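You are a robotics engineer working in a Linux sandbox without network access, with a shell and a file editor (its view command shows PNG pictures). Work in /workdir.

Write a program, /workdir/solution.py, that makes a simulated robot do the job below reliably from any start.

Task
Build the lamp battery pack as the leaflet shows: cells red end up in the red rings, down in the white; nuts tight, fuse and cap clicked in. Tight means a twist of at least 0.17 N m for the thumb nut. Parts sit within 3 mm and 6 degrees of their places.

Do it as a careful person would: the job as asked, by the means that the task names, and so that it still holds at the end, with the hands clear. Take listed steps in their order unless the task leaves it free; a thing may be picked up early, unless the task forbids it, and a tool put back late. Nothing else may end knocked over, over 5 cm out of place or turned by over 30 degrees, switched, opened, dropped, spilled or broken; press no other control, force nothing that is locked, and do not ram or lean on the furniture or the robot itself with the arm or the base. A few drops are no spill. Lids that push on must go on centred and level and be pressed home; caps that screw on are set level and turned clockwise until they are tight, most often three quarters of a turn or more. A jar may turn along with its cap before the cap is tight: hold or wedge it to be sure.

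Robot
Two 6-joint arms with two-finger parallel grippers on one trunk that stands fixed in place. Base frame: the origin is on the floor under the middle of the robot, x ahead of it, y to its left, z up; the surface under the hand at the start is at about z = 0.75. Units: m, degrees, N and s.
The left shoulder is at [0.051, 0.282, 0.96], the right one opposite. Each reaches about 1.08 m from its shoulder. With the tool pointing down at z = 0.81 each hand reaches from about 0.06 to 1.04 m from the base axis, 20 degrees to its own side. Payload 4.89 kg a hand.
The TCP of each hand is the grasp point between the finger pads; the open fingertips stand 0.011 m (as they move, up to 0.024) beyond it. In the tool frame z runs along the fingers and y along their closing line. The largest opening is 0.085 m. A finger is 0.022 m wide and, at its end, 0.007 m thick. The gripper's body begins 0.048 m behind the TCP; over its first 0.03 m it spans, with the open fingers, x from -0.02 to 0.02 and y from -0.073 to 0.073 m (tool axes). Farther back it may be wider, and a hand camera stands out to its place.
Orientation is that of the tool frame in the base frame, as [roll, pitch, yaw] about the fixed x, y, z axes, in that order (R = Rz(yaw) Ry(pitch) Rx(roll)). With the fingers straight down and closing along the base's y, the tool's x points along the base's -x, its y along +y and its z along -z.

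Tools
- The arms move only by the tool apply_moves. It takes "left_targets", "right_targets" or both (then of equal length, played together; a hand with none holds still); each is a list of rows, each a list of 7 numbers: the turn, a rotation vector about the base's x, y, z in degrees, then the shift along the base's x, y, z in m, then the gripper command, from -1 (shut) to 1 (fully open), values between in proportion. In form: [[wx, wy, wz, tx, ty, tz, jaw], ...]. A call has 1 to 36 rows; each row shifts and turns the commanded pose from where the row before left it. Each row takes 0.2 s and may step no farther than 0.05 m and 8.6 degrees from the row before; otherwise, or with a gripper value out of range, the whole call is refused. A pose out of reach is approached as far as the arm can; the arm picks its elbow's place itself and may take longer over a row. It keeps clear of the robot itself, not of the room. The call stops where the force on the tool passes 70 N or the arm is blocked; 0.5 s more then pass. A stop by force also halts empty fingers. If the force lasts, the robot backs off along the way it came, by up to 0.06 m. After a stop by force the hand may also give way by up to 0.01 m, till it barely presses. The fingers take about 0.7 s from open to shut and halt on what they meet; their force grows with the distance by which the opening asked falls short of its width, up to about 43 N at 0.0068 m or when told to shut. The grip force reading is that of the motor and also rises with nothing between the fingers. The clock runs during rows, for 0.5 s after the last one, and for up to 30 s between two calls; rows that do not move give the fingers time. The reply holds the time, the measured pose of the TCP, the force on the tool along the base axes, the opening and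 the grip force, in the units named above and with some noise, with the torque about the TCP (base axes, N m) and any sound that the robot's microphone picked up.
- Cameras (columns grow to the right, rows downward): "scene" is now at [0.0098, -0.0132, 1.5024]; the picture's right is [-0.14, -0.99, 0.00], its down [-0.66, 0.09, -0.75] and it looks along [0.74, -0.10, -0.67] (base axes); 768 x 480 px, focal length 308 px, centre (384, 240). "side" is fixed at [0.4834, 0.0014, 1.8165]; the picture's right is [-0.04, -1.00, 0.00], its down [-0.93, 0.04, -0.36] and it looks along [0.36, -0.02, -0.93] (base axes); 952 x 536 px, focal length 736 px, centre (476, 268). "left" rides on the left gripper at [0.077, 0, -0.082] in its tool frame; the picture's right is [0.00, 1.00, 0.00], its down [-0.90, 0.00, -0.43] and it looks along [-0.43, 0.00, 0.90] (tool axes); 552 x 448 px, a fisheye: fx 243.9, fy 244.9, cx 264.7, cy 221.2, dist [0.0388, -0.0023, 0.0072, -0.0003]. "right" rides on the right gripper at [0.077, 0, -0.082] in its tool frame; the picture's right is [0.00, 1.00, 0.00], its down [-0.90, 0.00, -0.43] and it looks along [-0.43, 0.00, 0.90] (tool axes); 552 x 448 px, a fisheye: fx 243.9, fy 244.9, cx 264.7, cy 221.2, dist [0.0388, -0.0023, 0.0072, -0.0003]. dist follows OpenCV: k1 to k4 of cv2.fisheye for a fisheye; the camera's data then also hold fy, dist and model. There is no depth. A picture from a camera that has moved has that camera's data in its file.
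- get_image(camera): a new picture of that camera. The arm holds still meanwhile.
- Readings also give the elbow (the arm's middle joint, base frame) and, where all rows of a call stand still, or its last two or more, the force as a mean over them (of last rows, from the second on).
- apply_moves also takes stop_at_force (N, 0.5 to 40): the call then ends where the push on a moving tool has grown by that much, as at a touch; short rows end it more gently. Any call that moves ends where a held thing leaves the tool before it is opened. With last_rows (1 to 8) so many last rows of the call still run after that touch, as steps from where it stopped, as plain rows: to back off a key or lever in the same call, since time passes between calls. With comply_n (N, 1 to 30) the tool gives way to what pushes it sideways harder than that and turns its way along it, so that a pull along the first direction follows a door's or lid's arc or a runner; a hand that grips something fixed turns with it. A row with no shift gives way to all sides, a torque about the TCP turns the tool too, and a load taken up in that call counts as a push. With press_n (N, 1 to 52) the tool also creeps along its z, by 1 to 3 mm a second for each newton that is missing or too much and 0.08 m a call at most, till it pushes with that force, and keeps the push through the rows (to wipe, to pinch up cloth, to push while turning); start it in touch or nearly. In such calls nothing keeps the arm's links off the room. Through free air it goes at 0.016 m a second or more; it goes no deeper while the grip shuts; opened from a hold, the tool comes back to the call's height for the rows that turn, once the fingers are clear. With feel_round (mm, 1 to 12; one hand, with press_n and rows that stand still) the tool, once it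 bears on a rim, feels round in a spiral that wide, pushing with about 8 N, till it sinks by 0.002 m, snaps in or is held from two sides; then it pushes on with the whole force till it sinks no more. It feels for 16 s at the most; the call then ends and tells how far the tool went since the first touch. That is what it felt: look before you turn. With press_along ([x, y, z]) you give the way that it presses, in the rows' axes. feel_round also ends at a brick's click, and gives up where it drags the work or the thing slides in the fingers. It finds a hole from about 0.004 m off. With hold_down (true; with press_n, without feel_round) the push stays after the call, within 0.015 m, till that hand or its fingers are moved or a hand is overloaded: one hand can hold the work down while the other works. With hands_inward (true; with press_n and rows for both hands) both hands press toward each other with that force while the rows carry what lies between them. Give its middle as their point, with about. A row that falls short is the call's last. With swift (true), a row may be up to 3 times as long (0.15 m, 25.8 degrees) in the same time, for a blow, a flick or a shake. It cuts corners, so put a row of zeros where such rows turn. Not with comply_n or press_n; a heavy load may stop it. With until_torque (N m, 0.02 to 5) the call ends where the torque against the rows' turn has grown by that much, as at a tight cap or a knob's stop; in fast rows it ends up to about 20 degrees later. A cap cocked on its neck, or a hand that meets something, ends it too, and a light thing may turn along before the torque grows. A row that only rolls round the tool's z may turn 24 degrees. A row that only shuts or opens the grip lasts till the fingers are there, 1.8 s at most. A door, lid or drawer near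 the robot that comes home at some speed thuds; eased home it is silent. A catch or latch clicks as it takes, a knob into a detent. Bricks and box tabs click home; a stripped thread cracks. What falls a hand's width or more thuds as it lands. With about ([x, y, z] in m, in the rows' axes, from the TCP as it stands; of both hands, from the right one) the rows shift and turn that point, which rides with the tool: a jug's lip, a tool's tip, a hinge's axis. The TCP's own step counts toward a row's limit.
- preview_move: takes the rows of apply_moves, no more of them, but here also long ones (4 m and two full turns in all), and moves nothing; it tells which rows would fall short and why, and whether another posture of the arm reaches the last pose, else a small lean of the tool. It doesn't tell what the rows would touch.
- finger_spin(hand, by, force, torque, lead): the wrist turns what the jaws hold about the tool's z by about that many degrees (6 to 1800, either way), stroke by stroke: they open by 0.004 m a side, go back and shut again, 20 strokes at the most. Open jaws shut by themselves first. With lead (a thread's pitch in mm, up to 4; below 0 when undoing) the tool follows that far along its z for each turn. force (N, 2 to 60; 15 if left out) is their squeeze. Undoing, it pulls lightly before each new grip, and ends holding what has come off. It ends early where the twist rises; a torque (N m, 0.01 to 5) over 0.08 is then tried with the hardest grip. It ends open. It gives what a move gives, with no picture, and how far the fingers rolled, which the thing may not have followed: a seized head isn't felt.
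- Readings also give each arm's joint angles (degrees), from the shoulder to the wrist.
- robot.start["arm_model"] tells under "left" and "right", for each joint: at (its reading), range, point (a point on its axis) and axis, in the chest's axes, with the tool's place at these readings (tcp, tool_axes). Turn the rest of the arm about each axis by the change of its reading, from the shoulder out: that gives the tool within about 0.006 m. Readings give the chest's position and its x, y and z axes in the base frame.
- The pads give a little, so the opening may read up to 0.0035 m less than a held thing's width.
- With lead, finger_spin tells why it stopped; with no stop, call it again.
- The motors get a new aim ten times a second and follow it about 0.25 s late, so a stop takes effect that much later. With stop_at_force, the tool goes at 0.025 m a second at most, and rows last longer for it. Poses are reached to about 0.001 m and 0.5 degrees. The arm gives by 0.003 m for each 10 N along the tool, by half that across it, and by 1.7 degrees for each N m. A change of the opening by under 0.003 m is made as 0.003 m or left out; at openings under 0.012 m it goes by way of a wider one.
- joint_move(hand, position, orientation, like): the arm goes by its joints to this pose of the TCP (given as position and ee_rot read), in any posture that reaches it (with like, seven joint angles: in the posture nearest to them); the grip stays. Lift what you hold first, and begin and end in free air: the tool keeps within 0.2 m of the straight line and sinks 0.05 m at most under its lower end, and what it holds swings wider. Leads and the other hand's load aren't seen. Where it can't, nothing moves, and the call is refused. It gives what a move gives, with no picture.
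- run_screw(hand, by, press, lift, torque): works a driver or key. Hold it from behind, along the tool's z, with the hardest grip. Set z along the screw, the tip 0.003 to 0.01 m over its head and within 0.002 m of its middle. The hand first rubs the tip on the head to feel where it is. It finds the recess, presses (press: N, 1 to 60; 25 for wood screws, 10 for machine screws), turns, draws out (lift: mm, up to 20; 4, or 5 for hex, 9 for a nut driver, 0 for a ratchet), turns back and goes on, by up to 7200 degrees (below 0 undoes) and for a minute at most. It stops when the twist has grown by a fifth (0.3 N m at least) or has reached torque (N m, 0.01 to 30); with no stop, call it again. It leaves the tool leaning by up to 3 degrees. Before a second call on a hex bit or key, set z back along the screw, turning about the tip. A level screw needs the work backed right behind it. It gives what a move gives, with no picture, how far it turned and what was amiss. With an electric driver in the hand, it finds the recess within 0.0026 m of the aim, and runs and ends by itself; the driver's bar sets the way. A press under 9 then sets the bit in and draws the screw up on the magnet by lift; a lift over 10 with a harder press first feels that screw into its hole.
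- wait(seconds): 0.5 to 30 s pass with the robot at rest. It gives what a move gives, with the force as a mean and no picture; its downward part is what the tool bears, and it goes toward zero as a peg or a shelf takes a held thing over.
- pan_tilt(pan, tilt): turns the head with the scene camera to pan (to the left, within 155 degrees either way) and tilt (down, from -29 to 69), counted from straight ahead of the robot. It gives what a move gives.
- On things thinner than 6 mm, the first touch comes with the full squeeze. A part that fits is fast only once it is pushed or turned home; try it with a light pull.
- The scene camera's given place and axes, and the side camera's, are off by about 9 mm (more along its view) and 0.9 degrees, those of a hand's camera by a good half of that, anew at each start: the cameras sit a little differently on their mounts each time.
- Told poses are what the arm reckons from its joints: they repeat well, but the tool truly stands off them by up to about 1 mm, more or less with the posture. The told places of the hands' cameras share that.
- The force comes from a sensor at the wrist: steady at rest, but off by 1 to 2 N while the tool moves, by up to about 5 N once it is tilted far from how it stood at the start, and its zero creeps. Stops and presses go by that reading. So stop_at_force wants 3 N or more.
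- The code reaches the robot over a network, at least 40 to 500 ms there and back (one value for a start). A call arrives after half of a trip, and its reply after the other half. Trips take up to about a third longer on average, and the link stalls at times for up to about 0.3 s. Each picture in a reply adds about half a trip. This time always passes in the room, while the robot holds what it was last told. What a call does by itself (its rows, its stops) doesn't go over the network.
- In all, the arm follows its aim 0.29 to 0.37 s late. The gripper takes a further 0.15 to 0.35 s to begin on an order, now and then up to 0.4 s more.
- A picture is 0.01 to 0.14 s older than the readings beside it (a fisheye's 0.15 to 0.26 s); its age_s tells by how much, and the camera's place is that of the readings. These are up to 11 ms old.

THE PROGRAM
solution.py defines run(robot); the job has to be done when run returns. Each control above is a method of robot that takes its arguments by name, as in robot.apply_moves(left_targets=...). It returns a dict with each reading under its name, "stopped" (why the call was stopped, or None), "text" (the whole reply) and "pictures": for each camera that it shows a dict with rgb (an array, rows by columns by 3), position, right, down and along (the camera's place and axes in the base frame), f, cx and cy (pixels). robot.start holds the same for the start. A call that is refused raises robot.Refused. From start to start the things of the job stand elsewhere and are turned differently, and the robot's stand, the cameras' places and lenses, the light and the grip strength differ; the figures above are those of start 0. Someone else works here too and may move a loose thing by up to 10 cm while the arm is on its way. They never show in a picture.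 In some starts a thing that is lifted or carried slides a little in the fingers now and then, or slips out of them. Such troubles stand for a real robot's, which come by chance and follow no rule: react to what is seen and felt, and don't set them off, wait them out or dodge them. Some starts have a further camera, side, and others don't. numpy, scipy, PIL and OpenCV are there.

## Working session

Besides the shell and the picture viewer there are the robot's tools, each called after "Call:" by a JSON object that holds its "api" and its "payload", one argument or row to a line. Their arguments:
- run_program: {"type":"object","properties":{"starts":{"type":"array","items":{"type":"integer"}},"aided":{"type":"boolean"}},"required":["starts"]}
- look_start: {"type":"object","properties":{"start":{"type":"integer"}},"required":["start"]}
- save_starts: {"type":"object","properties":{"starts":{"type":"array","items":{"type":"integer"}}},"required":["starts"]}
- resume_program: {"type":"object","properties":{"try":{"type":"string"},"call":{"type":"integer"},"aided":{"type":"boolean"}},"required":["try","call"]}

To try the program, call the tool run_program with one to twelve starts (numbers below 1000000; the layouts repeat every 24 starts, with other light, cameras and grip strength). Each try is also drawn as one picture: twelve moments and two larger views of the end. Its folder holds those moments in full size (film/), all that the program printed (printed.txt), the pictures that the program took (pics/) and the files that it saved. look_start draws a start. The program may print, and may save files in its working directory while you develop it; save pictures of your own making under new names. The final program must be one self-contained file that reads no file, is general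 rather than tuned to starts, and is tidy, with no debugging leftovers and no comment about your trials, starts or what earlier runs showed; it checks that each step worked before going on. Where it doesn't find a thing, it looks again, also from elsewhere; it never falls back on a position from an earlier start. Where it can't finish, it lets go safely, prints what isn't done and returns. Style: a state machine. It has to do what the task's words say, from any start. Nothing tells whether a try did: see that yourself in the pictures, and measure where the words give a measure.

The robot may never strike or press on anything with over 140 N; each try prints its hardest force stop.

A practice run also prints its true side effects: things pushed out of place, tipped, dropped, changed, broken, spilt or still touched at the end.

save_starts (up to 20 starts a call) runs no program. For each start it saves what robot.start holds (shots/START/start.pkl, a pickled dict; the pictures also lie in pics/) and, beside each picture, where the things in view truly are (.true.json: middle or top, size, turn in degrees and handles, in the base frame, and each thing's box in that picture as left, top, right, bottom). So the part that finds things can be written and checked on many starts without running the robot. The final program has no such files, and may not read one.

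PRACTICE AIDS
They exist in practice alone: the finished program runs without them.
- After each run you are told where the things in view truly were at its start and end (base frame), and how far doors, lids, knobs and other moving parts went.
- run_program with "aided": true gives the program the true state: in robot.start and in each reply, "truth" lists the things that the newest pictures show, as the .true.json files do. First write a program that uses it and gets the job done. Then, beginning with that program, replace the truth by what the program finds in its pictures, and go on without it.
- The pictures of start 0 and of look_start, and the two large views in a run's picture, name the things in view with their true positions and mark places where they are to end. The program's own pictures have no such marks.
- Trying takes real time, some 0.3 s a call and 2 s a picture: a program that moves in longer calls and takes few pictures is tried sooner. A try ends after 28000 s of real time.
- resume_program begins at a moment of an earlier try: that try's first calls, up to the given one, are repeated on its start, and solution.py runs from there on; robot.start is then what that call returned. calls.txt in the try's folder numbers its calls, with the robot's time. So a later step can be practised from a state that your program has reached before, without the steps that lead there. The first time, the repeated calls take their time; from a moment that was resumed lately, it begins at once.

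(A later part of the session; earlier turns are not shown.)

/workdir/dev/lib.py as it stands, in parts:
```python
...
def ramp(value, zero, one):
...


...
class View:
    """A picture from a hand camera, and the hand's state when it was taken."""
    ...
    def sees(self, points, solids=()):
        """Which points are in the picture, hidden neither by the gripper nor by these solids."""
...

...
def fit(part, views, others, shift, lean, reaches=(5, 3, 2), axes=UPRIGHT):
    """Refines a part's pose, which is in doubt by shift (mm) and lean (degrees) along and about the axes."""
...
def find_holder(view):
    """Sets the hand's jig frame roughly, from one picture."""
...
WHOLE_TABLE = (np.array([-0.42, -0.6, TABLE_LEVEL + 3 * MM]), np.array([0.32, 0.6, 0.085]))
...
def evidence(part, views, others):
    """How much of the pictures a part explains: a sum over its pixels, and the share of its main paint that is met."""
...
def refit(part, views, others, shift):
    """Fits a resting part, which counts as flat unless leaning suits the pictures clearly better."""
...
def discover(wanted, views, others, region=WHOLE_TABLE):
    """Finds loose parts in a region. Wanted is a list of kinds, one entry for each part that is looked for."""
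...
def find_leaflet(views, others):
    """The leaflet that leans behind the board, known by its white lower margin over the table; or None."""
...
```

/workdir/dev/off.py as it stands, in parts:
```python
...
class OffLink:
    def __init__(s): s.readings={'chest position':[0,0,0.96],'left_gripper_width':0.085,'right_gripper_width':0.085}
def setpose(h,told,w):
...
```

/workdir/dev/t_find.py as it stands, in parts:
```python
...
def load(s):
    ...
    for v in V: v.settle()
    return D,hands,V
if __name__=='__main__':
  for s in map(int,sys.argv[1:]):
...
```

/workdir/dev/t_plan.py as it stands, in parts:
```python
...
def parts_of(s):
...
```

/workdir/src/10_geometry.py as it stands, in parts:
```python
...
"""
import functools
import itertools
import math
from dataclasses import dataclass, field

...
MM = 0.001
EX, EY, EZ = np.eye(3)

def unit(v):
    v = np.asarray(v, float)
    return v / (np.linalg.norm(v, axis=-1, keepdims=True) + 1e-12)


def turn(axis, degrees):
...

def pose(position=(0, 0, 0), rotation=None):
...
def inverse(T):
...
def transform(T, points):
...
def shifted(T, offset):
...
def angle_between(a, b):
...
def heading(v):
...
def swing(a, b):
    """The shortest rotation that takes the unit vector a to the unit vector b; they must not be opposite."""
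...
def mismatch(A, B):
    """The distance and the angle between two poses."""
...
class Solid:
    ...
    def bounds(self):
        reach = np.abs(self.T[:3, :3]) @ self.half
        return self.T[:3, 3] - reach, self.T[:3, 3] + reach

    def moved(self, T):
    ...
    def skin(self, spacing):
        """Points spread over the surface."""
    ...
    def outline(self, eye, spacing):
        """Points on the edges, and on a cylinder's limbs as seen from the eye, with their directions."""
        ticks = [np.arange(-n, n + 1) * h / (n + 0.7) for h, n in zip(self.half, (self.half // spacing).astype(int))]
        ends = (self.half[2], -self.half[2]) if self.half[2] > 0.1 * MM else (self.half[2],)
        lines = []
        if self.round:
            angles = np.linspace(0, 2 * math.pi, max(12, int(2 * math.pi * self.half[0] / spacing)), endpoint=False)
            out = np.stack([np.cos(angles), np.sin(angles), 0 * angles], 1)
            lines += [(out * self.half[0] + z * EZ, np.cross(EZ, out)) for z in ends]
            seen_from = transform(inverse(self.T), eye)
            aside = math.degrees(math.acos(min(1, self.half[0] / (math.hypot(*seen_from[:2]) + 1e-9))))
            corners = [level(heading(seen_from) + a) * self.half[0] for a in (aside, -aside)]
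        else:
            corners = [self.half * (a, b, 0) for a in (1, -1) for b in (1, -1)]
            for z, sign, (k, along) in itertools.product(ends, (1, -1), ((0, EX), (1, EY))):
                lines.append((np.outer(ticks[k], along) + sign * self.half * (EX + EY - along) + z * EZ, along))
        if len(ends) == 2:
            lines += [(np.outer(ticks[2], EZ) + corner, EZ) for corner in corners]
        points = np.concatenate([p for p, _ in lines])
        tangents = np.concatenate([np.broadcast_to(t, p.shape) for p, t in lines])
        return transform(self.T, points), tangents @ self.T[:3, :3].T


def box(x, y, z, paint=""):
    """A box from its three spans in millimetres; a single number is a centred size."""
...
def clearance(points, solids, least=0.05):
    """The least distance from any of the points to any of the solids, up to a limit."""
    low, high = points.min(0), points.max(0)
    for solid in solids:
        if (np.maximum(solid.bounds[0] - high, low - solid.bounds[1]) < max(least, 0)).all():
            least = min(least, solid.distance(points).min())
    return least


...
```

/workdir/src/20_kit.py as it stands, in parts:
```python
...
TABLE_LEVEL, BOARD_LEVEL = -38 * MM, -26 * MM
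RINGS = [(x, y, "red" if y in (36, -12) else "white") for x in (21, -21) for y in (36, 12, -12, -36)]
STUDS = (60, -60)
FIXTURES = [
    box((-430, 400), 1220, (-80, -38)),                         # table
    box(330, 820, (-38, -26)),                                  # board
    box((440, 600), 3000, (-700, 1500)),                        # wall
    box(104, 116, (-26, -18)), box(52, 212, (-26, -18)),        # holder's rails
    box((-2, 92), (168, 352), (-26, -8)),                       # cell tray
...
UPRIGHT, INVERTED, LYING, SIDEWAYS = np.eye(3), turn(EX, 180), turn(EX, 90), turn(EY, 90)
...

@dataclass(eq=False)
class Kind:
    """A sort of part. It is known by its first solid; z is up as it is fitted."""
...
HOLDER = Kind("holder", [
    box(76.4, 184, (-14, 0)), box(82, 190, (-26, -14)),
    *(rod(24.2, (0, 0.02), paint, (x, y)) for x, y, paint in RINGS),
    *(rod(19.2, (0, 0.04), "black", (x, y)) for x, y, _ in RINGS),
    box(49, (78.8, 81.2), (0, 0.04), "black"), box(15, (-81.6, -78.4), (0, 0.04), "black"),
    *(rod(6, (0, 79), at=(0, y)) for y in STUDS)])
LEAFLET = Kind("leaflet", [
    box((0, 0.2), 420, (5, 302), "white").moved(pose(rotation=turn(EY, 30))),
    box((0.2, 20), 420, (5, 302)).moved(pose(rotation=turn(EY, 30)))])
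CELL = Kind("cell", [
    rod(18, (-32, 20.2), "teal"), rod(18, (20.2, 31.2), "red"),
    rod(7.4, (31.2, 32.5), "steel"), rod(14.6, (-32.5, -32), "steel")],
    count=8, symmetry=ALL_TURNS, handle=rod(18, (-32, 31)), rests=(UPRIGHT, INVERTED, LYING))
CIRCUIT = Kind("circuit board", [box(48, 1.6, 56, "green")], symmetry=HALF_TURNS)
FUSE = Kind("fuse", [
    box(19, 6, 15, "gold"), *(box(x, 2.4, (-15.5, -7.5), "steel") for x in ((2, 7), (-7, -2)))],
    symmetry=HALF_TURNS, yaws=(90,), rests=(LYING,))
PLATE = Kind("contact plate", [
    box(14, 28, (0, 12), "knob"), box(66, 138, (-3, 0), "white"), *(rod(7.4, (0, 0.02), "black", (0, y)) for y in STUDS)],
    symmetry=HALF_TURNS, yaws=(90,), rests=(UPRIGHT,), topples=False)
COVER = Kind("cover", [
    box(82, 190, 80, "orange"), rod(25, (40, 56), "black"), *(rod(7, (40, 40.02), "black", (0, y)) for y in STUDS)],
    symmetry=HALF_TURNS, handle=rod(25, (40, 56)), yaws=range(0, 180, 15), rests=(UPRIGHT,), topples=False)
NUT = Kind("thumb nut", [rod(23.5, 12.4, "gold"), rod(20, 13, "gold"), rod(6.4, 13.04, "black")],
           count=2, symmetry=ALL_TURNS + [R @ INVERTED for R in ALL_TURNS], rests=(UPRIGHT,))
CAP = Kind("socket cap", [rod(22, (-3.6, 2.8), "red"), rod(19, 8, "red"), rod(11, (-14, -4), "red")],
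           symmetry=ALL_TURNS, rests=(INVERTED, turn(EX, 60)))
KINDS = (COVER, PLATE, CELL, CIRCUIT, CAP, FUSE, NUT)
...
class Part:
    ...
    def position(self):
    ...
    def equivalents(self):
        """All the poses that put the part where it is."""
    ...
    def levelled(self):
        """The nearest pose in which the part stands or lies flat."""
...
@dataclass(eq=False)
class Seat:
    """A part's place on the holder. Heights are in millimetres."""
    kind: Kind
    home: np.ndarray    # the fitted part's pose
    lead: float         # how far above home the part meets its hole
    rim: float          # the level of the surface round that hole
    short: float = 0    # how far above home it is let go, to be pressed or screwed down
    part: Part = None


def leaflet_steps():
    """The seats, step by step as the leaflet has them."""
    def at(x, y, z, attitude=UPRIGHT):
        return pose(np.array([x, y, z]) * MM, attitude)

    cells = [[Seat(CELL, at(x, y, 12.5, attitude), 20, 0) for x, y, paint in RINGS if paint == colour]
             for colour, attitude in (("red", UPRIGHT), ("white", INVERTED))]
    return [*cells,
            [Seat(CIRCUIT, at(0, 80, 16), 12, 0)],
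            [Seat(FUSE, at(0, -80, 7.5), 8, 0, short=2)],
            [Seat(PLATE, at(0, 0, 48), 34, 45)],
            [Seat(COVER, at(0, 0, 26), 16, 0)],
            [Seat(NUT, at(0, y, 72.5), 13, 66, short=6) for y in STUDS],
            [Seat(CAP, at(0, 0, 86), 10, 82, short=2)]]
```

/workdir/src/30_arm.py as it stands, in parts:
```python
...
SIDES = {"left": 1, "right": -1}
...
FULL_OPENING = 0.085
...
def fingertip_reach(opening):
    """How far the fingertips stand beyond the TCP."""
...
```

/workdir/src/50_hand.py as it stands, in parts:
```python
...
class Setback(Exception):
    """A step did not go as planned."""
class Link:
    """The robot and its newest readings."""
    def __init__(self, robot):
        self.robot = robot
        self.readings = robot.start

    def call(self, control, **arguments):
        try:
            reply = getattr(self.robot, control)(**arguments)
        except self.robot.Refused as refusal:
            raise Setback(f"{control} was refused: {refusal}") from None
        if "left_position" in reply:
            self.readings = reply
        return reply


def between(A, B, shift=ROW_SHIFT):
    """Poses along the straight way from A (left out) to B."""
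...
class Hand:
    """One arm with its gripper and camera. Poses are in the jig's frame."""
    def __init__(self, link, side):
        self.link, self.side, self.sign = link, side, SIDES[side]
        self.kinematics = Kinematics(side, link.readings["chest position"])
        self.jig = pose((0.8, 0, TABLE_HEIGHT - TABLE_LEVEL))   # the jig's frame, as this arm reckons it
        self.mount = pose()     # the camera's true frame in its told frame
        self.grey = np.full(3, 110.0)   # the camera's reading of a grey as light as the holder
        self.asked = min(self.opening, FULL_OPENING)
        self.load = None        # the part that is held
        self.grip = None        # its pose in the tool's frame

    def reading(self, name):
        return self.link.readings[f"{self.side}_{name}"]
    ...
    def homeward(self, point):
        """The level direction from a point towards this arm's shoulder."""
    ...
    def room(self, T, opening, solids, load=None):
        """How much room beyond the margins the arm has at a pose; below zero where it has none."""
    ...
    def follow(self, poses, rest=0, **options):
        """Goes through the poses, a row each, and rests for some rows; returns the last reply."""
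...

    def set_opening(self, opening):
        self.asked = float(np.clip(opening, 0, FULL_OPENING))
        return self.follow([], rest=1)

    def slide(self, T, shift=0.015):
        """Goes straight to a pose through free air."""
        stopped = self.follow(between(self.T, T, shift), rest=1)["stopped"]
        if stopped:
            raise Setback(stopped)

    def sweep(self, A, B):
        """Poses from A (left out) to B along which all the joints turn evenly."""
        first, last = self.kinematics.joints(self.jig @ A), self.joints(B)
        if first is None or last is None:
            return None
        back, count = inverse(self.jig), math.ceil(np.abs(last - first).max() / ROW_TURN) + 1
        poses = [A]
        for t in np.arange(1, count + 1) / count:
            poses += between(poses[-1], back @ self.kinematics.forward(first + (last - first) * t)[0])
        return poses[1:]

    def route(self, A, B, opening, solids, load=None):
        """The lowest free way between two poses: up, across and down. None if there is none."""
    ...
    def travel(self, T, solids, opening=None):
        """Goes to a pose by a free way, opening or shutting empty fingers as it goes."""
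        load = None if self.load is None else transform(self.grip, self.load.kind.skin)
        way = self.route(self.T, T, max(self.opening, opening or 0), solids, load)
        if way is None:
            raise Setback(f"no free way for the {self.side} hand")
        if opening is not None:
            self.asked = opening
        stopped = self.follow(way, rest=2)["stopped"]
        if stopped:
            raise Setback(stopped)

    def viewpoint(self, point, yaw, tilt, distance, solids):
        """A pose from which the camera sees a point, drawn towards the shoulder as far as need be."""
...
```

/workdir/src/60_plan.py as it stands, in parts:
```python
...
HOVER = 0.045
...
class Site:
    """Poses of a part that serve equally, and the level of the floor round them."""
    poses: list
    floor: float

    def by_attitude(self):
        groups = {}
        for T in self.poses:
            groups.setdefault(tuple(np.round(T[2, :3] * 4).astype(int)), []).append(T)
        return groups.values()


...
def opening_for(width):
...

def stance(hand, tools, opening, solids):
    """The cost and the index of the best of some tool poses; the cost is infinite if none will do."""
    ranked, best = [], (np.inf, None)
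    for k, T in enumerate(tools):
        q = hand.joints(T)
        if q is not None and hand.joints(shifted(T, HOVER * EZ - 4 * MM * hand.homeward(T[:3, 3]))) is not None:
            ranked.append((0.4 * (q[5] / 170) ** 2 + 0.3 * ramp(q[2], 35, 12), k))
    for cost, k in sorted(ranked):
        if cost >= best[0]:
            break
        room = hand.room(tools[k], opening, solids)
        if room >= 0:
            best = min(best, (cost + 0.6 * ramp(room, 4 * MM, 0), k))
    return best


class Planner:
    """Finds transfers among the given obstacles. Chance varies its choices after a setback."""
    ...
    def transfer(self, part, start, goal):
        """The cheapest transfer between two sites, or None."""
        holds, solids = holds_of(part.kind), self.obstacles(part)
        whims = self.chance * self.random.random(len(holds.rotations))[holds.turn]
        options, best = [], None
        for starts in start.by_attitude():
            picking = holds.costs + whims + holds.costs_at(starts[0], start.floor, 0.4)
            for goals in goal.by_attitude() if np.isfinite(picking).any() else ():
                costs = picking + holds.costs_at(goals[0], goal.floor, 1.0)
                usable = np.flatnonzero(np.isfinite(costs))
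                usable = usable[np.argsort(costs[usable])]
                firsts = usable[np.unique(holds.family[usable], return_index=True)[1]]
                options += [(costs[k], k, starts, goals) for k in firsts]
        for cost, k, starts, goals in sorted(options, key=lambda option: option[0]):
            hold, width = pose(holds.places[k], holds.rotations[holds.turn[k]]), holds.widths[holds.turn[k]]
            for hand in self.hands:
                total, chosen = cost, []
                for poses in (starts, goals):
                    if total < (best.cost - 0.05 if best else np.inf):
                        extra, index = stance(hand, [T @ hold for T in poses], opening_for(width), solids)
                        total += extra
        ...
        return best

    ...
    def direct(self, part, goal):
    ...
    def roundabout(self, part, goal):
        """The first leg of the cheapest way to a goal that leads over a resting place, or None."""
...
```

```bash
cd /workdir; python3 - <<'E'
p='src/10_geometry.py'; s=open(p).read()
s=s.replace('''    low, high = points.min(0), points.max(0)
    for solid in solids:
        if (np.maximum(solid.bounds[0] - high, low - solid.bounds[1]) < max(least, 0)).all():
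            least = min(least, solid.distance(points).min())
    return least''','''    bounds = np.array([solid.bounds for solid in solids])
    gaps = np.maximum(bounds[:, 0] - points.max(0), points.min(0) - bounds[:, 1]).max(1)
    for k in np.argsort(gaps):
        if gaps[k] >= max(least, 0):
            break
        least = min(least, solids[k].distance(points).min())
    return least''')
s=s.replace("return self.T[:3, 3] - reach, self.T[:3, 3] + reach","return np.array([self.T[:3, 3] - reach, self.T[:3, 3] + reach])")
s=s.replace("import functools\n","import functools\n").replace("from dataclasses import dataclass, field","from dataclasses import dataclass")
s=s.replace('''def unit(v):''','''def cross(a, b):
    return np.array([a[1] * b[2] - a[2] * b[1], a[2] * b[0] - a[0] * b[2], a[0] * b[1] - a[1] * b[0]])


def unit(v):''')
open(p,'w').write(s)
for p in ('src/30_arm.py','src/20_kit.py'):
    s=open(p).read().replace('np.cross(','cross('); open(p,'w').write(s)

p='src/20_kit.py'; s=open(p).read()
a=s.index('@dataclass(eq=False)\nclass Seat')
s=s[:a]+'''class Seat:
    """A part's place on the holder, given in millimetres."""

    def __init__(self, kind, place, lead, rim, rise, short=0, attitude=UPRIGHT):
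        self.kind, self.part = kind, None
        self.home = pose(np.array(place) * MM, attitude)
        self.lead = lead * MM       # how far above home the part meets its hole
        self.rim = rim * MM         # the level of the surface round that hole
        self.rise = rise * MM       # how far above home the part is clear of its neighbours
        self.short = short * MM     # how far above home it is let go, to be pressed or screwed down


def leaflet_steps():
    """The seats, step by step as the leaflet has them."""
    cells = [[Seat(CELL, (x, y, 12.5), 20, 0, 70, attitude=attitude) for x, y, paint in RINGS if paint == colour]
             for colour, attitude in (("red", UPRIGHT), ("white", INVERTED))]
    return [*cells,
            [Seat(CIRCUIT, (0, 80, 16), 12, 0, 30)],
            [Seat(FUSE, (0, -80, 7.5), 8, 0, 25, short=2)],
            [Seat(PLATE, (0, 0, 48), 34, 45, 50)],
            [Seat(COVER, (0, 0, 26), 16, 0, 105)],
            [Seat(NUT, (0, y, 72.5), 13, 66, 30, short=6) for y in STUDS],
            [Seat(CAP, (0, 0, 86), 10, 82, 25, short=2)]]


'''
open(p,'w').write(s)

p='src/60_plan.py'; s=open(p).read()
s=s.replace('''    """Poses of a part that serve equally, and the level of the floor round them."""
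    poses: list
    floor: float
''','''    """Poses of a part that serve equally, the level of the floor round them and the lift that they call for."""
    poses: list
    floor: float
    rise: float = HOVER
''')
s=s.replace("def stance(hand, tools, opening, solids):","def stance(hand, tools, opening, solids, rise=HOVER):").replace("shifted(T, HOVER * EZ - 4","shifted(T, rise * EZ - 4")
s=s.replace("for poses in (starts, goals):","for poses, rise in ((starts, start.rise), (goals, goal.rise)):").replace("opening_for(width), solids)","opening_for(width), solids, rise)")
open(p,'w').write(s)

p='src/50_hand.py'; s=open(p).read()
s=s.replace('''        self.readings = robot.start

''','''        self.readings = robot.start
        self.clicks = 0

''').replace('''            self.readings = reply
''','''            self.readings = reply
            self.clicks += "click" in str(reply.get("heard", ""))
''')
s=s.replace('''    def sweep(self, A, B):''','''    def home_in(self, T):
        """Goes to a pose nearby and makes good what the arm falls short of it."""
        for _ in range(3):
            distance, angle = mismatch(self.T, T)
            if distance > 0.2 * MM or angle > 0.2:
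                self.slide(T)

    def lower(self, T, step=4 * MM, force=5):
        """Goes straight towards a pose until it touches something; returns the height that is then left."""
        self.follow(between(self.T, T, step), stop_at_force=force)
        self.check_load()
        return self.T[2, 3] - T[2, 3]

    def push_down(self, force, rows=6, **options):
        self.follow([], rows, press_n=force, press_along=[0.0, 0.0, -1.0], **options)

    def check_load(self):
        """Keeps the held part's pose up to date, and objects if it has left the fingers."""
        if self.load is not None:
            self.load.T = self.T @ self.grip
            if self.opening < self.pinched - max(MM, 0.2 * self.pinched):
                raise Setback(f"the {self.load.kind.name} has left the {self.side} hand")

    def look(self):
        return View(self, self.link.call("get_image", camera=self.side)["pictures"][self.side])

    def sweep(self, A, B):''')
s=s.replace('''        self.grip = None        # its pose in the tool's frame
''','''        self.grip = None        # its pose in the tool's frame
        self.pinched = 0.0      # the opening at which it was taken
''')
s=s.replace('''        stopped = self.follow(between(self.T, T, shift), rest=1)["stopped"]
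        if stopped:
            raise Setback(stopped)
''','''        self.go(between(self.T, T, shift))
''').replace('''    def set_opening(self, opening):''','''    def go(self, poses):
        stopped = self.follow(poses, rest=1)["stopped"]
        self.check_load()
        if stopped:
            raise Setback(stopped)

    def set_opening(self, opening):''').replace('''        stopped = self.follow(way, rest=2)["stopped"]
        if stopped:
            raise Setback(stopped)
''','''        self.go(way + way[-1:])
''')
open(p,'w').write(s)
E
cat > src/70_job.py <<'E'
# --------------------------------------------------------------------------- the job

# Viewpoints for the left hand, mirrored for the right: x, y of the point looked at; yaw, tilt, distance.
FIRST_LOOKS = [(0.68, 0.1), (0.74, -0.05), (0.62, 0.25)]
HOLDER_TOUR = [(0, 0, 0, 0, 0.16), (0, 0, 50, 0, 0.12), (0, 0, 110, 0, 0.12), (0, 0, 90, -30, 0.14),
               (0, 0, -45, 25, 0.14), (0, 0, -80, 0, 0.12), (0, 0, -150, 0, 0.12)]
TABLE_TOUR = [(-0.17, 0.1, -40, 0, 0.2), (-0.17, 0.34, 30, 0, 0.2), (0, 0.4, 80, 5, 0.2), (0.04, 0.36, -70, 0, 0.2),
              (0.17, 0.3, 10, 30, 0.2), (0.06, 0.22, 0, 10, 0.2), (0.2, 0.12, -20, 35, 0.2)]
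UNKNOWN_THINGS = box((-430, 170), 1220, (-38, 82))
ANY_LEAFLET = box(20, 1220, (0, 302)).moved(pose((0.185, 0, TABLE_LEVEL), turn(EY, 30)))
NUT_TORQUE, PRESSES = 0.3, (20, 35, 50)
MOST_SETBACKS, MOST_SEARCHES = 10, 3


class Job:
    """The state machine. Each state is a method that returns the next state."""

    def __init__(self, robot):
        self.link = Link(robot)
        self.hands = [Hand(self.link, side) for side in SIDES]
        self.uncalibrated = list(self.hands)
        self.steps = leaflet_steps()
        self.seats = [seat for step in self.steps for seat in step]
        self.holder = Part(HOLDER, pose())
        self.backdrop = [ANY_LEAFLET]
        self.loose, self.views = [], []
        self.transfer = None
        self.last_seen = None       # where a missing part was last known to be
        self.setbacks = self.searches = 0

    def run(self):
        state = self.calibrate
        while state:
            try:
                state = state()
            except Setback as setback:
                print(f"Setback in {state.__name__}: {setback}")
                self.setbacks += 1
                state = self.recover if self.setbacks <= MOST_SETBACKS else self.finish

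    # ---- what is known

    @property
    def fitted(self):
        return [seat.part for seat in self.seats if seat.part]

    @property
    def missing(self):
        known = [part.kind for part in self.loose + self.fitted]
        return [kind for kind in KINDS for _ in range(kind.count - known.count(kind))]

    def obstacles(self, *but):
        parts = [part for part in (self.holder, *self.fitted, *self.loose) if part not in but]
        return FIXTURES + self.backdrop + [solid for part in parts for solid in part.solids()]

    def planner(self, *ignored):
        return Planner(self.hands, lambda part: self.obstacles(part, *ignored), min(1.5, 0.5 * self.setbacks), self.setbacks)

    def lose(self, part):
        self.loose.remove(part)
        self.last_seen = part.position

    def locate_pack(self, view, anchor):
        """Measures the holder or its cover, and moves all of the pack to match."""
        seen = Part(anchor.kind, anchor.T)
        met = fit(seen, [view], self.obstacles(anchor), (1.5, 1.5, 0.7), (0.1, 0.1, 1), (4, 2, 2))
        if met > 0.4:
            change = seen.levelled() @ inverse(anchor.T)
            for part in (self.holder, *self.fitted):
                part.T = change @ part.T
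        return met > 0.4

    def locate_load(self, view):
        """Measures the held part, which may have slid or turned between the pads."""
        hand, others = view.hand, self.obstacles(view.hand.load)
        axes, twist = hand.T[:3, :3], 1.0 if hand.load.kind is COVER else 0.3
        steady, slid = (Part(hand.load.kind, hand.T @ hand.grip) for _ in range(2))
        met = fit(steady, [view], others, (0.6, 0.15, 0.4), (0.3, 0.7, twist), (3, 2), axes)
        wider = [fit(slid, [view], others, (3, 0.15, 3), (0.3, 8, 4 * twist), reaches, axes) for reaches in ((12, 7), (4, 2))][-1]
        if max(met, wider) < 0.35:
            raise Setback(f"the {hand.load.kind.name} is not seen in the fingers")
        hand.load.T = slid.T if wider > met + 0.08 else steady.T
        hand.grip = inverse(hand.T) @ hand.load.T

    # ---- moves that several states share

    def park(self, hand):
        T = inverse(hand.jig) @ pose((0.4, 0.5 * hand.sign, 1.08), tool_rotation(0))
        if mismatch(hand.T, T)[0] > 0.03:
            hand.travel(T, self.obstacles() + self.unknown(hand))

    def unknown(self, hand):
        """A stand-in for parts that may be anywhere, unless the hand is already down among them."""
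        return [UNKNOWN_THINGS] if self.missing and hand.T[2, 3] > 0.11 else []

    def make_way_for(self, hand):
        for other in self.hands:
            if other is not hand:
                self.park(other)

    def tour(self, hand, stops):
        """Pictures from some viewpoints, of which those out of reach are left out."""
        self.make_way_for(hand)
        views = []
        for x, y, yaw, tilt, distance in stops:
            point = np.array([x, y * hand.sign, BOARD_LEVEL if x or y else 0])
            T = hand.viewpoint(point, yaw * hand.sign, tilt, distance, self.obstacles() + [UNKNOWN_THINGS])
            if T is not None:
                if hand.T[2, 3] < 0.11:
                    hand.travel(shifted(hand.T, (0.13 - hand.T[2, 3]) * (EZ + 0.3 * hand.homeward(hand.T[:3, 3]))), self.obstacles())
                hand.travel(T, self.obstacles() + [UNKNOWN_THINGS], FULL_OPENING)
                views.append(hand.look())
        return views

    def goal_pose(self, height):
        """The tool's pose that holds the load at some height above its goal, or above its home in a seat."""
        goal, seat = self.transfer.goal, self.transfer.seat
        if seat:
            goal = min(Part(seat.kind, self.holder.T @ seat.home).equivalents(), key=lambda T: mismatch(T, goal)[1])
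        return shifted(goal, height * EZ) @ inverse(self.transfer.hand.grip)

    def align(self, height):
        """Measures the load and its seat in one picture, and brings the one over the other."""
        hand, seat = self.transfer.hand, self.transfer.seat
        view = hand.look()
        self.locate_load(view)
        for anchor in [part for part in self.fitted if part.kind is COVER] + [self.holder] * (seat.kind is not CAP):
            self.locate_pack(view, anchor)
        if hand.room(self.goal_pose(seat.short), hand.opening, self.obstacles(hand.load)) < -MM:
            raise Setback(f"the {seat.kind.name} can't be fitted as it now lies in the fingers")
        hand.home_in(self.goal_pose(height))

    # ---- the states

    def calibrate(self):
        """Finds the holder with each hand's camera, calibrates the camera on it and looks over that side of the table."""
        hand = self.uncalibrated[0]
        self.make_way_for(hand)
        for x, y in FIRST_LOOKS:
            T = inverse(hand.jig) @ pose((x, y * hand.sign, 0.98), tool_rotation(0, 10))
            hand.travel(T, self.obstacles() + [UNKNOWN_THINGS], FULL_OPENING)
            if find_holder(hand.look()):
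                break
        else:
            raise Setback("the holder is not in sight")
        views = self.tour(hand, [(x, y, yaw + 12 * self.setbacks, *rest) for x, y, yaw, *rest in HOLDER_TOUR])
        if not calibrate(hand, views):
            raise Setback(f"the {hand.side} camera's pictures of the holder disagree")
        self.views += views + self.tour(hand, TABLE_TOUR)
        self.uncalibrated.remove(hand)
        return self.calibrate if self.uncalibrated else self.survey

    def survey(self):
        """Finds the leaflet and all the loose parts in pictures of the whole table."""
        views, self.views, self.loose = self.views, [], []
        if self.backdrop[0] is ANY_LEAFLET and (leaflet := find_leaflet(views, FIXTURES + self.holder.solids())):
            self.backdrop = leaflet.solids()
        self.loose = discover(self.missing, views, self.obstacles())
        return self.choose

    def search(self):
        """Looks for missing parts: first about the place where one was last seen, then everywhere."""
        if self.last_seen is None:
            self.searches += 1
            shift = 0.04 * (self.searches - 2)
            for hand in self.hands:
                stops = [(x + shift, y + shift, yaw + 20 * self.searches, *rest) for x, y, yaw, *rest in TABLE_TOUR]
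                self.views += self.tour(hand, HOLDER_TOUR[::3] + stops)
            return self.survey
        spot, self.last_seen = self.last_seen, None
        hand = min(self.hands, key=lambda hand: np.linalg.norm(hand.shoulder - spot))
        outward, tilt = heading(-hand.homeward(spot)) * hand.sign, 30 * ramp(spot[0], -0.05, 0.2)
        views = self.tour(hand, [(spot[0], spot[1] * hand.sign + 1e-6, outward + yaw, tilt + more, 0.19)
                                 for yaw, more in ((-100, -tilt), (-45, 10), (0, 0), (45, 10), (100, -tilt))])
        self.cross_check(views)
        self.last_seen = None
        region = np.clip([spot - (0.16, 0.16, 1), spot + (0.16, 0.16, 1)], *WHOLE_TABLE)
        self.loose += discover(self.missing, views, self.obstacles(), region)
        return self.choose

    def cross_check(self, views):
        """Strikes out the loose parts that these pictures show to be gone."""
        for part in list(self.loose):
            others = self.obstacles(part)
            near = [v for v in views if np.linalg.norm(v.eye - part.position) < 0.3 and v.sees(part.skin(), others).mean() > 0.5]
            if len(near) > 1 and max(evidence(part, [view], others)[1] for view in near) < 0.15:
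                self.lose(part)

    def choose(self):
        """Plans the next transfer of the leaflet's first unfinished step."""
        seats = next(filter(None, ([seat for seat in step if not seat.part] for step in self.steps)), None)
        if seats is None:
            return self.finish
        if not self.missing:
            self.searches = 0
        elif self.searches < MOST_SEARCHES:
            return self.search
        seat = seats[0]
        homes = [shifted(self.holder.T @ s.home, s.short * EZ) for s in seats]
        goal = Site([T for home in homes for T in Part(seat.kind, home).equivalents()], seat.rim, seat.rise - seat.short)
        parts = sorted((part for part in self.loose if part.kind is seat.kind), key=lambda part: np.linalg.norm(part.position))
        if not parts:
            print(f"No {seat.kind.name} was found.")
            return self.finish
        self.transfer = self.plan(parts, goal)
        if self.transfer is None:
            raise Setback(f"no way to fit a {seat.kind.name}")
        self.transfer.seat = next((s for s, home in zip(seats, homes) if mismatch(home, self.transfer.goal)[0] < MM), None)
        self.transfer.part.T = self.transfer.start
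        return self.approach

    def plan(self, parts, goal):
        """A transfer that brings one of the parts to the goal, or nearer to it, or clears the way for that."""
        planner = self.planner()
        for upset in range(3):   # the parts that need the least turning over come first
            batch = [part for part in parts if round(1 - part.axis @ goal.poses[0][:3, 2]) == upset]
            for way, part in itertools.product((planner.direct, planner.roundabout), batch):
                if transfer := way(part, goal):
                    return transfer
        for part in parts:
            def nearness(other):
                return min(clearance(point[None], other.solids(), 1) for point in (part.position, goal.poses[0][:3, 3]))

            for other in sorted((other for other in self.loose if other is not part), key=nearness)[:2]:
                without = self.planner(other)
                if (without.direct(part, goal) or without.roundabout(part, goal)) and (transfer := planner.aside(other)):
                    return transfer
        return None

    def approach(self):
        """Measures the part from two sides, ending right above it."""
        transfer = self.transfer
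        hand, part, solids = transfer.hand, transfer.part, self.obstacles()
        self.make_way_for(hand)
        hover = shifted(part.T @ transfer.hold, HOVER * EZ)
        rolled = (shifted(hover, up * EZ) @ pose(rotation=turn(EZ, sign * roll))
                  for roll in (85, 60, 40) for up in (0.01, 0.03) for sign in (1, -1))
        views = []
        for T in [*itertools.islice((T for T in rolled if hand.room(T, transfer.opening, solids) > 0.012), 1), hover]:
            hand.travel(T, solids, transfer.opening)
            views.append(hand.look())
        self.cross_check(views)
        if part in self.loose and refit(part, views, self.obstacles(part), 3) < 0.45:
            self.lose(part)
        distance, angle = mismatch(part.T, transfer.start)
        if self.missing and self.searches < MOST_SEARCHES or part not in self.loose or distance > 4 * MM or angle > 6:
            raise Setback(f"things are not where they were round the {part.kind.name}")
        self.views = views
        return self.grasp

    def grasp(self):
        """Lowers the fingers round the part, looks once more, shuts them and lifts it clear."""
        transfer, views, self.views = self.transfer, self.views, []
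        hand, part = transfer.hand, transfer.part
        hand.home_in(shifted(part.T @ transfer.hold, HOVER * EZ))
        left = hand.lower(part.T @ transfer.hold)
        if left > 3 * MM:
            self.lose(part)
            raise Setback(f"the fingers met something on their way down to the {part.kind.name}")
        view = hand.look()
        if fit(Part(part.kind, part.T), [view], self.obstacles(part), 1, 1) < 0.3:
            self.lose(part)
            raise Setback(f"the {part.kind.name} is not between the fingers")
        fit(part, views + [view], self.obstacles(part), 1, (0.3, 0.3, 1) if part.lean < 2 else 2, (3, 2))
        target = part.T @ transfer.hold
        hand.home_in(shifted(target, max(0, hand.T[2, 3] - target[2, 3]) * EZ) if left > MM else target)

        hand.set_opening(0)
        if abs(hand.opening - transfer.width) > min(2.5 * MM, 0.7 * transfer.width):
            hand.set_opening(transfer.opening)
            self.lose(part)
            raise Setback(f"the fingers missed the {part.kind.name}")
        hand.load, hand.pinched, hand.grip = part, hand.opening, squared(part.kind, inverse(hand.T) @ part.T)
        hand.slide(shifted(hand.T, 0.035 * EZ), 8 * MM)
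        return self.carry

    def carry(self):
        hand, seat = self.transfer.hand, self.transfer.seat
        self.locate_load(hand.look())
        hand.travel(self.goal_pose(seat.rise if seat else 0.02), self.obstacles(hand.load))
        return self.insert if seat else self.set_down

    def set_down(self):
        """Lowers the load onto its resting place until the table bears it."""
        hand = self.transfer.hand
        self.locate_load(hand.look())
        hand.home_in(self.goal_pose(8 * MM))
        hand.lower(self.goal_pose(-4 * MM), 1.2 * MM, 3)
        return self.release

    def insert(self):
        """Lowers the load into its seat, feeling for the hole where it comes down on the rim."""
        hand, seat = self.transfer.hand, self.transfer.seat
        self.link.clicks = 0
        depth = seat.short if seat.kind in (FUSE, CAP) else seat.short - 3 * MM
        enough = max(seat.short + 2.5 * MM, 0.6 * seat.lead if seat.kind in (FUSE, CAP) else 0)
        self.align(seat.rise)
        for attempt in range(4):
            hand.lower(self.goal_pose(seat.lead + 5 * MM))
            self.align(seat.lead + 3 * MM)
            left = hand.lower(self.goal_pose(depth), 1.5 * MM) + depth
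            if left > enough:
                hand.push_down(10, feel_round=2 + attempt)
                hand.check_load()
                left = hand.T[2, 3] - self.goal_pose(0)[2, 3]
            if left < enough:
                return self.release
            hand.slide(shifted(hand.T, (seat.lead + 8 * MM - left) * EZ), 5 * MM)
        raise Setback(f"the {seat.kind.name} does not go into its seat")

    def release(self):
        transfer = self.transfer
        hand, part, seat = transfer.hand, transfer.part, transfer.seat
        hand.set_opening(transfer.opening)
        hand.load = None
        if seat:
            self.loose.remove(part)
            seat.part = part
            part.T = shifted(min(Part(part.kind, self.holder.T @ seat.home).equivalents(), key=lambda T: mismatch(T, part.T)[1]), seat.short * EZ)
        hand.slide(shifted(hand.T, 0.03 * EZ), 8 * MM)
        if not seat:
            return self.choose
        return {FUSE: self.press, CAP: self.press, NUT: self.tighten}.get(part.kind, self.verify)

    def come_above(self, tool_sets, opening, part):
        """Brings a hand above one of the tool poses, taken from the earliest set that any hand can reach."""
        for tools, hand in itertools.product(tool_sets, sorted(self.hands, key=lambda hand: hand is not self.transfer.hand)):
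            k = stance(hand, tools, opening, self.obstacles(part), 0.02)[1]
            if k is not None:
                self.make_way_for(hand)
                hand.travel(shifted(tools[k], 0.02 * EZ), self.obstacles(), opening)
                self.transfer.hand = hand
                return hand, tools[k]
        raise Setback(f"no hand reaches the {part.kind.name}")

    def press(self):
        """Presses the fuse or the cap with shut fingertips until it clicks."""
        seat = self.transfer.seat
        top = (self.holder.T @ seat.home)[:3, 3] + seat.kind.skin[:, 2].max() * EZ
        tool_sets = ([pose(top + aside * R[:, 0] - fingertip_reach(0) * R[:, 2], R)
                      for R in (tool_rotation(yaw, tilt) for yaw in range(0, 360, 30))]
                     for tilt in (0, 8, 16) for aside in (0, 6 * MM, -6 * MM))
        hand, T = self.come_above(tool_sets, 0.0, seat.part)
        hand.home_in(shifted(T, 0.015 * EZ))
        hand.lower(shifted(T, -3 * MM * EZ), 2 * MM)
        for force in PRESSES:
            hand.push_down(force)
            if self.link.clicks:
                break
        hand.slide(shifted(hand.T, 0.035 * EZ), 8 * MM)
        seat.part.T = shifted(seat.part.T, -seat.short * EZ)
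        return self.verify

    def tighten(self):
        """Spins a nut down its stud until it is tight."""
        seat = self.transfer.seat
        width = 2 * NUT.main.half[0]
        tcp = seat.part.position + (fingertip_reach(width) - 4 * MM) * EZ
        hand, T = self.come_above([[pose(tcp, tool_rotation(yaw)) for yaw in range(0, 360, 30)]], opening_for(width), seat.part)
        hand.lower(T)
        hand.home_in(T)
        for _ in range(4):
            reply = self.link.call("finger_spin", hand=hand.side, by=1800, torque=NUT_TORQUE, lead=1.0)
            if reply["stopped"]:
                break
        hand.asked = hand.opening
        hand.slide(shifted(hand.T, 0.03 * EZ), 8 * MM)
        seat.part.T = shifted(seat.part.T, -seat.short * EZ)
        return self.verify

    def verify(self):
        """Checks in a picture that the part is in its seat."""
        hand, seat = self.transfer.hand, self.transfer.seat
        view = hand.look()
        seen = Part(seat.kind, seat.part.T)
        met = fit(seen, [view], self.obstacles(seat.part), 1.5, 1.5)
        if met < 0.3 or mismatch(seen.T, seat.part.T)[0] > 3 * MM:
            self.last_seen, seat.part = seat.part.position, None
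            raise Setback(f"the {seat.kind.name} is not in its seat")
        print(f"Fitted: {seat.kind.name}")
        self.setbacks = 0
        return self.choose

    def recover(self):
        """Frees the hands after a setback."""
        if self.uncalibrated:
            return self.calibrate
        for hand in self.hands:
            if hand.load is not None:
                return self.finish
        return self.choose

    def finish(self):
        for hand in self.hands:
            try:
                self.park(hand)
            except Setback as setback:
                print(f"The {hand.side} hand stays where it is: {setback}")
        undone = [seat.kind.name for seat in self.seats if not seat.part]
        print("Not fitted: " + ", ".join(undone) if undone else "The pack is complete.")


def squared(kind, grip):
    """A part's pose in the tool's frame once the shutting pads have centred and squared its handle."""
    closing = grip[1, :3] * (1, 1, 0)
    closing = unit(closing if kind.handle.round else closing.round())
    grip = pose(rotation=swing(grip[:3, :3] @ closing, EY)) @ grip
    return shifted(grip, -transform(grip, kind.handle.T[:3, 3])[1] * EY)


def run(robot):
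    Job(robot).run()
E
cat >> dev/t_plan.py <<'E'
class R0:
    start={'chest position':[0,0,0.96],'left_gripper_width':0.085,'right_gripper_width':0.085}
def tilt(T): return angle_between(T[:3,2],-EZ)
if __name__=='__main__':
  for s in map(int,sys.argv[1:]):
    y0,P=parts_of(s); J=Job(R0); J.loose=P; J.backdrop=Part(LEAFLET,pose((0.2 if s==12 else 0.19,0,TABLE_LEVEL))).solids()
    for h in J.hands: h.jig=pose((0.84,y0,0.788))
    out=[]; t0=time.time()
    for n in range(40):
        try: st=J.choose()
        except Setback as e: out.append('FAIL '+str(e)); break
        if st.__name__=='finish': break
        t=J.transfer; A,B=t.start@t.hold,t.goal@t.hold
        rise=t.seat.rise-t.seat.short if t.seat else 0.02
        way=t.hand.route(shifted(A,0.035*EZ),shifted(B,rise*EZ),t.width,J.obstacles(t.part),transform(inverse(t.hold),t.part.kind.skin))
        out.append(f"{t.part.kind.name.split()[-1][:3]}{t.hand.side[0].upper()}{tilt(A):.0f}>{tilt(B):.0f}"+('' if t.seat else '*%d'%round(t.goal[2,2]))+(f"({t.cost:.1f})" if t.cost>3.5 else '')+('NOWAY' if way is None else ''))
        t.part.T=t.goal
        if t.seat: J.loose.remove(t.part); t.seat.part=t.part; t.part.T=shifted(t.goal,-t.seat.short*EZ)
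    print(s,'y%d'%round(y0*100),'%.0fs'%(time.time()-t0),' '.join(out).replace('cel',''),flush=True)
E
./build.sh; cd dev;  export OMP_NUM_THREADS=1 OPENBLAS_NUM_THREADS=1; (timeout 500 python3 t_plan.py 0 2 9 11 > /tmp/o12.txt &  timeout 500 python3 t_plan.py 12 15 16 21 > /tmp/o3.txt; wait); cat /tmp/o12.txt /tmp/o3.txt
```

```text
1667 solution.py
0 y-6 9s R0>0 L0>0 L15>15 L8>8 L8>8 L8>8 L15>15 L23>23 boaL15>15 fusR60>30(5.1) plaR0>0 covR0>0 nutR0>0 nutR20>30 capL8>8
2 y4 3s L15>15 L0>0 L15>15 L0>0 L0>0 L0>0 L8>8 L8>8 boaL15>15 fusR60>30(4.9) plaL8>8 covR15>15 nutR0>0 nutR15>15 capL0>0
9 y-11 5s L8>8 R23>23 L15>15 L38>53(5.0) L8>8 L15>15 R23>23 L30>30 boaL15>15 fusR53>38(5.1) plaR0>0 covR0>0 nutR0>0 nutR47>45(5.3) capL15>15
11 y-16 5s R0>0 R23>23 L15>15 R15>15 R8>8 R23>23 R15>15 L23>23 boaR15>15 fusR60>30(5.0) plaR0>0 covR0>0 nutR0>0 nutR54>38(5.2) capR8>8
12 y-11 18s L8>8 L15>15 R33>8*0(3.5) L60>30 L23>23*0(4.5) R60>30 L8>8 L15>15 R23>23 L30>30 boaL15>15 covR0>0*1 fusR0>0*0(7.3) fusR60>30(4.7) plaR0>0 covR0>0 nutR0>0 nutR0>0 capL15>15
15 y-6 5s L0>0 L15>15 L15>15 L47>45(5.9) L8>8 L8>8 L15>15 L23>23 boaL15>15 fusL0>0*0(7.2) fusR60>30(4.7) plaR0>0 covR8>8 nutR0>0 nutR54>38(5.0) capL8>8
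16 y-16 4s R8>8 R0>0 L15>15 L23>23 R8>8 R23>23 R15>15 L23>23 boaR15>15 FAIL no way to fit a fuse
21 y-11 5s L23>23 R0>0 L15>15 L8>8 L8>8 L15>15 R23>23 L30>30 boaL15>15 fusR8>8*0(8.2) fusR60>30(4.7) plaR0>0 covR0>0 nutR0>0 nutR0>0 capL15>15
```

```bash
cd /workdir/dev; export OMP_NUM_THREADS=1 OPENBLAS_NUM_THREADS=1; cat > v.py <<'E'
from t_plan import *
y0,P=parts_of(16); J=Job(R0); J.loose=[p for p in P if p.kind not in (CELL,CIRCUIT)]
for h in J.hands: h.jig=pose((0.84,y0,0.788))
for s in J.seats[:9]: s.part=Part(s.kind,s.home)
cov=[p for p in P if p.kind is COVER][0]; fu=[p for p in P if p.kind is FUSE][0]
seat=J.seats[9]; goal=Site(Part(FUSE,shifted(seat.home,seat.short*EZ)).equivalents(),0)
print([ (o.kind.name,round(clearance(seat.home[None,:3,3],o.solids(),1),3),round(clearance(fu.position[None],o.solids(),1),3)) for o in J.loose])
print(J.planner().aside(cov) is not None, J.planner(cov).direct(fu,goal) is not None, J.planner(cov).roundabout(fu,goal) is not None)
E
python3 v.py;  (timeout 500 python3 t_plan.py 1 3 4 5 6 7 8 10 > /tmp/o12.txt &  timeout 500 python3 t_plan.py 13 14 17 18 19 20 22 23 > /tmp/o3.txt; wait); cat /tmp/o12.txt /tmp/o3.txt
```

```text
[('contact plate', np.float64(0.093), np.float64(0.538)), ('cover', np.float64(0.109), np.float64(0.588)), ('fuse', np.float64(0.477), np.float64(-0.003)), ('socket cap', np.float64(0.438), np.float64(0.044)), ('thumb nut', np.float64(0.279), np.float64(0.51)), ('thumb nut', np.float64(0.227), np.float64(0.699))]
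True True True
1 y-1 10s R15>15 L0>0 L8>8 L8>8 L0>0 L8>8 L8>8 L15>15 boaL15>15 fusR45>45(5.3) plaR0>0 covR8>8 nutR0>0 nutR8>8 capL0>0
3 y-11 7s L15>15 R0>0 L8>8 L15>15 L8>8 L15>15 R23>23 L30>30 boaL15>15 fusL0>0*0(7.3) fusR60>30(4.7) plaR0>0 covR0>0 nutR0>0 nutR0>0 capL15>15
4 y-11 7s L8>8 L15>15 L15>15 L23>23 L8>8 L15>15 R23>23 L30>30 boaL15>15 fusR45>45(5.4) plaR0>0 covR8>8 nutR0>0 nutR0>0 capL15>15
5 y-11 9s R0>0 L23>23 L8>8 L15>15 L8>8 L15>15 R23>23 L30>30 boaL15>15 fusL0>0*0(7.3) fusR60>30(4.7) plaR0>0 covR0>0 nutR0>0 nutR0>0 capL15>15
6 y-6 5s R0>0 L0>0 L8>8 L8>8 L8>8 L8>8 L15>15 L23>23 boaL15>15 fusR0>0*0(7.2) fusR60>30(4.7) plaR0>0 covR0>0 nutR0>0 nutR0>0 capL8>8
7 y-1 3s L15>15 L0>0 L8>8 L8>8 L0>0 L8>8 L8>8 L15>15 boaL15>15 fusL0>0*0(8.8) fusR60>30(4.7) plaR0>0 covR8>8 nutL0>0 nutR0>0 capL0>0
8 y-1 3s L8>8 L0>0 L8>8 L8>8 L0>0 L8>8 L8>8 L15>15 boaL15>15 fusL0>0*0(7.3) fusR60>30(4.7) plaR0>0 covR15>15 nutL0>0 nutR0>0 capL0>0
10 y-6 3s L0>0 L15>15 L8>8 L15>15 L8>8 L8>8 L15>15 L23>23 boaL15>15 fusR53>38(5.3) plaR0>0 covR0>0 nutR0>0 nutR18>53 capL8>8
13 y-6 9s R8>8 L0>0 L8>8 L8>8 L8>8 L8>8 L15>15 L23>23 boaL15>15 FAIL no way to fit a fuse
14 y-1 7s L0>0 L30>30 L0>0 L8>8 L0>0 L8>8 L8>8 L15>15 boaL15>15 fusR0>0*0(7.2) fusR60>30(4.7) plaR0>0 covR8>8 nutL0>0 nutR0>0 capL0>0
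17 y-16 7s R0>0 R15>15 L23>23 L45>45(3.9) R8>8 R23>23 R15>15 L23>23 boaR15>15 fusR45>45(5.5) plaR0>0 covR0>0 nutR0>0 nutR0>0 capR8>8
18 y4 6s L8>8 L0>0 L15>15 L0>0 L0>0 L0>0 L8>8 L8>8 boaL15>15 fusR0>0*0(7.2) fusR60>30(4.7) plaL8>8 covR8>8 nutR0>0 nutR15>15 capL0>0
19 y-1 9s L15>15 L0>0 L8>8 L38>53*1 R0>0 L0>0 L8>8 L8>8 L15>15 boaL15>15 fusR0>0*0(7.2) fusR60>30(4.7) plaR0>0 covR8>8 nutL0>0 nutR0>0 capL0>0
20 y-6 4s R15>15 L8>8 L8>8 L15>15 L8>8 L8>8 L15>15 L23>23 boaL15>15 fusL0>0*0(7.2) fusR60>30(4.7) plaR0>0 covR0>0 nutR0>0 nutR0>0 capL8>8
22 y-6 3s L15>15 L0>0 L8>8 L15>15 L8>8 L8>8 L15>15 L23>23 boaL15>15 fusL0>0*0(8.9) fusR60>30(4.7) plaR0>0 covR0>0 nutR0>0 nutR0>0 capL8>8
23 y-16 4s R0>0 L30>30 L23>23 L38>53 R8>8 R23>23 R15>15 L23>23 boaR15>15 FAIL no way to fit a fuse
```

```bash
cd /workdir; df -h . | tail -1; du -sh runs; ls runs/009_start3 runs/009_start3/pics | head -20; head -5 runs/009_start3/calls.txt | cut -c1-200; python3 - <<'E'
p='src/70_job.py'; s=open(p).read()
s=s.replace('''                return min(clearance(point[None], other.solids(), 1) for point in (part.position, goal.poses[0][:3, 3]))
''','''                return clearance(np.array([part.position, goal.poses[0][:3, 3]]), other.solids(), 1) - other.kind.radius
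''').replace("key=nearness)[:2]","key=nearness)[:3]")
open(p,'w').write(s)
E
```

```text
/dev/vda        252G  2.9G   79G   4% /
739M	runs
runs/009_start3:
calls.txt
film
film.png
log.pkl
pics
printed.txt
solution.py

runs/009_start3/pics:
000_left.json
000_left.png
000_right.json
000_right.png
000_scene.json
000_scene.png
000_side.json
000_side.png
001_side.json
001_side.png
1 0.2 s get_image
2 4.8 s apply_moves
3 9.0 s apply_moves
4 9.1 s get_image
5 13.0 s apply_moves
```

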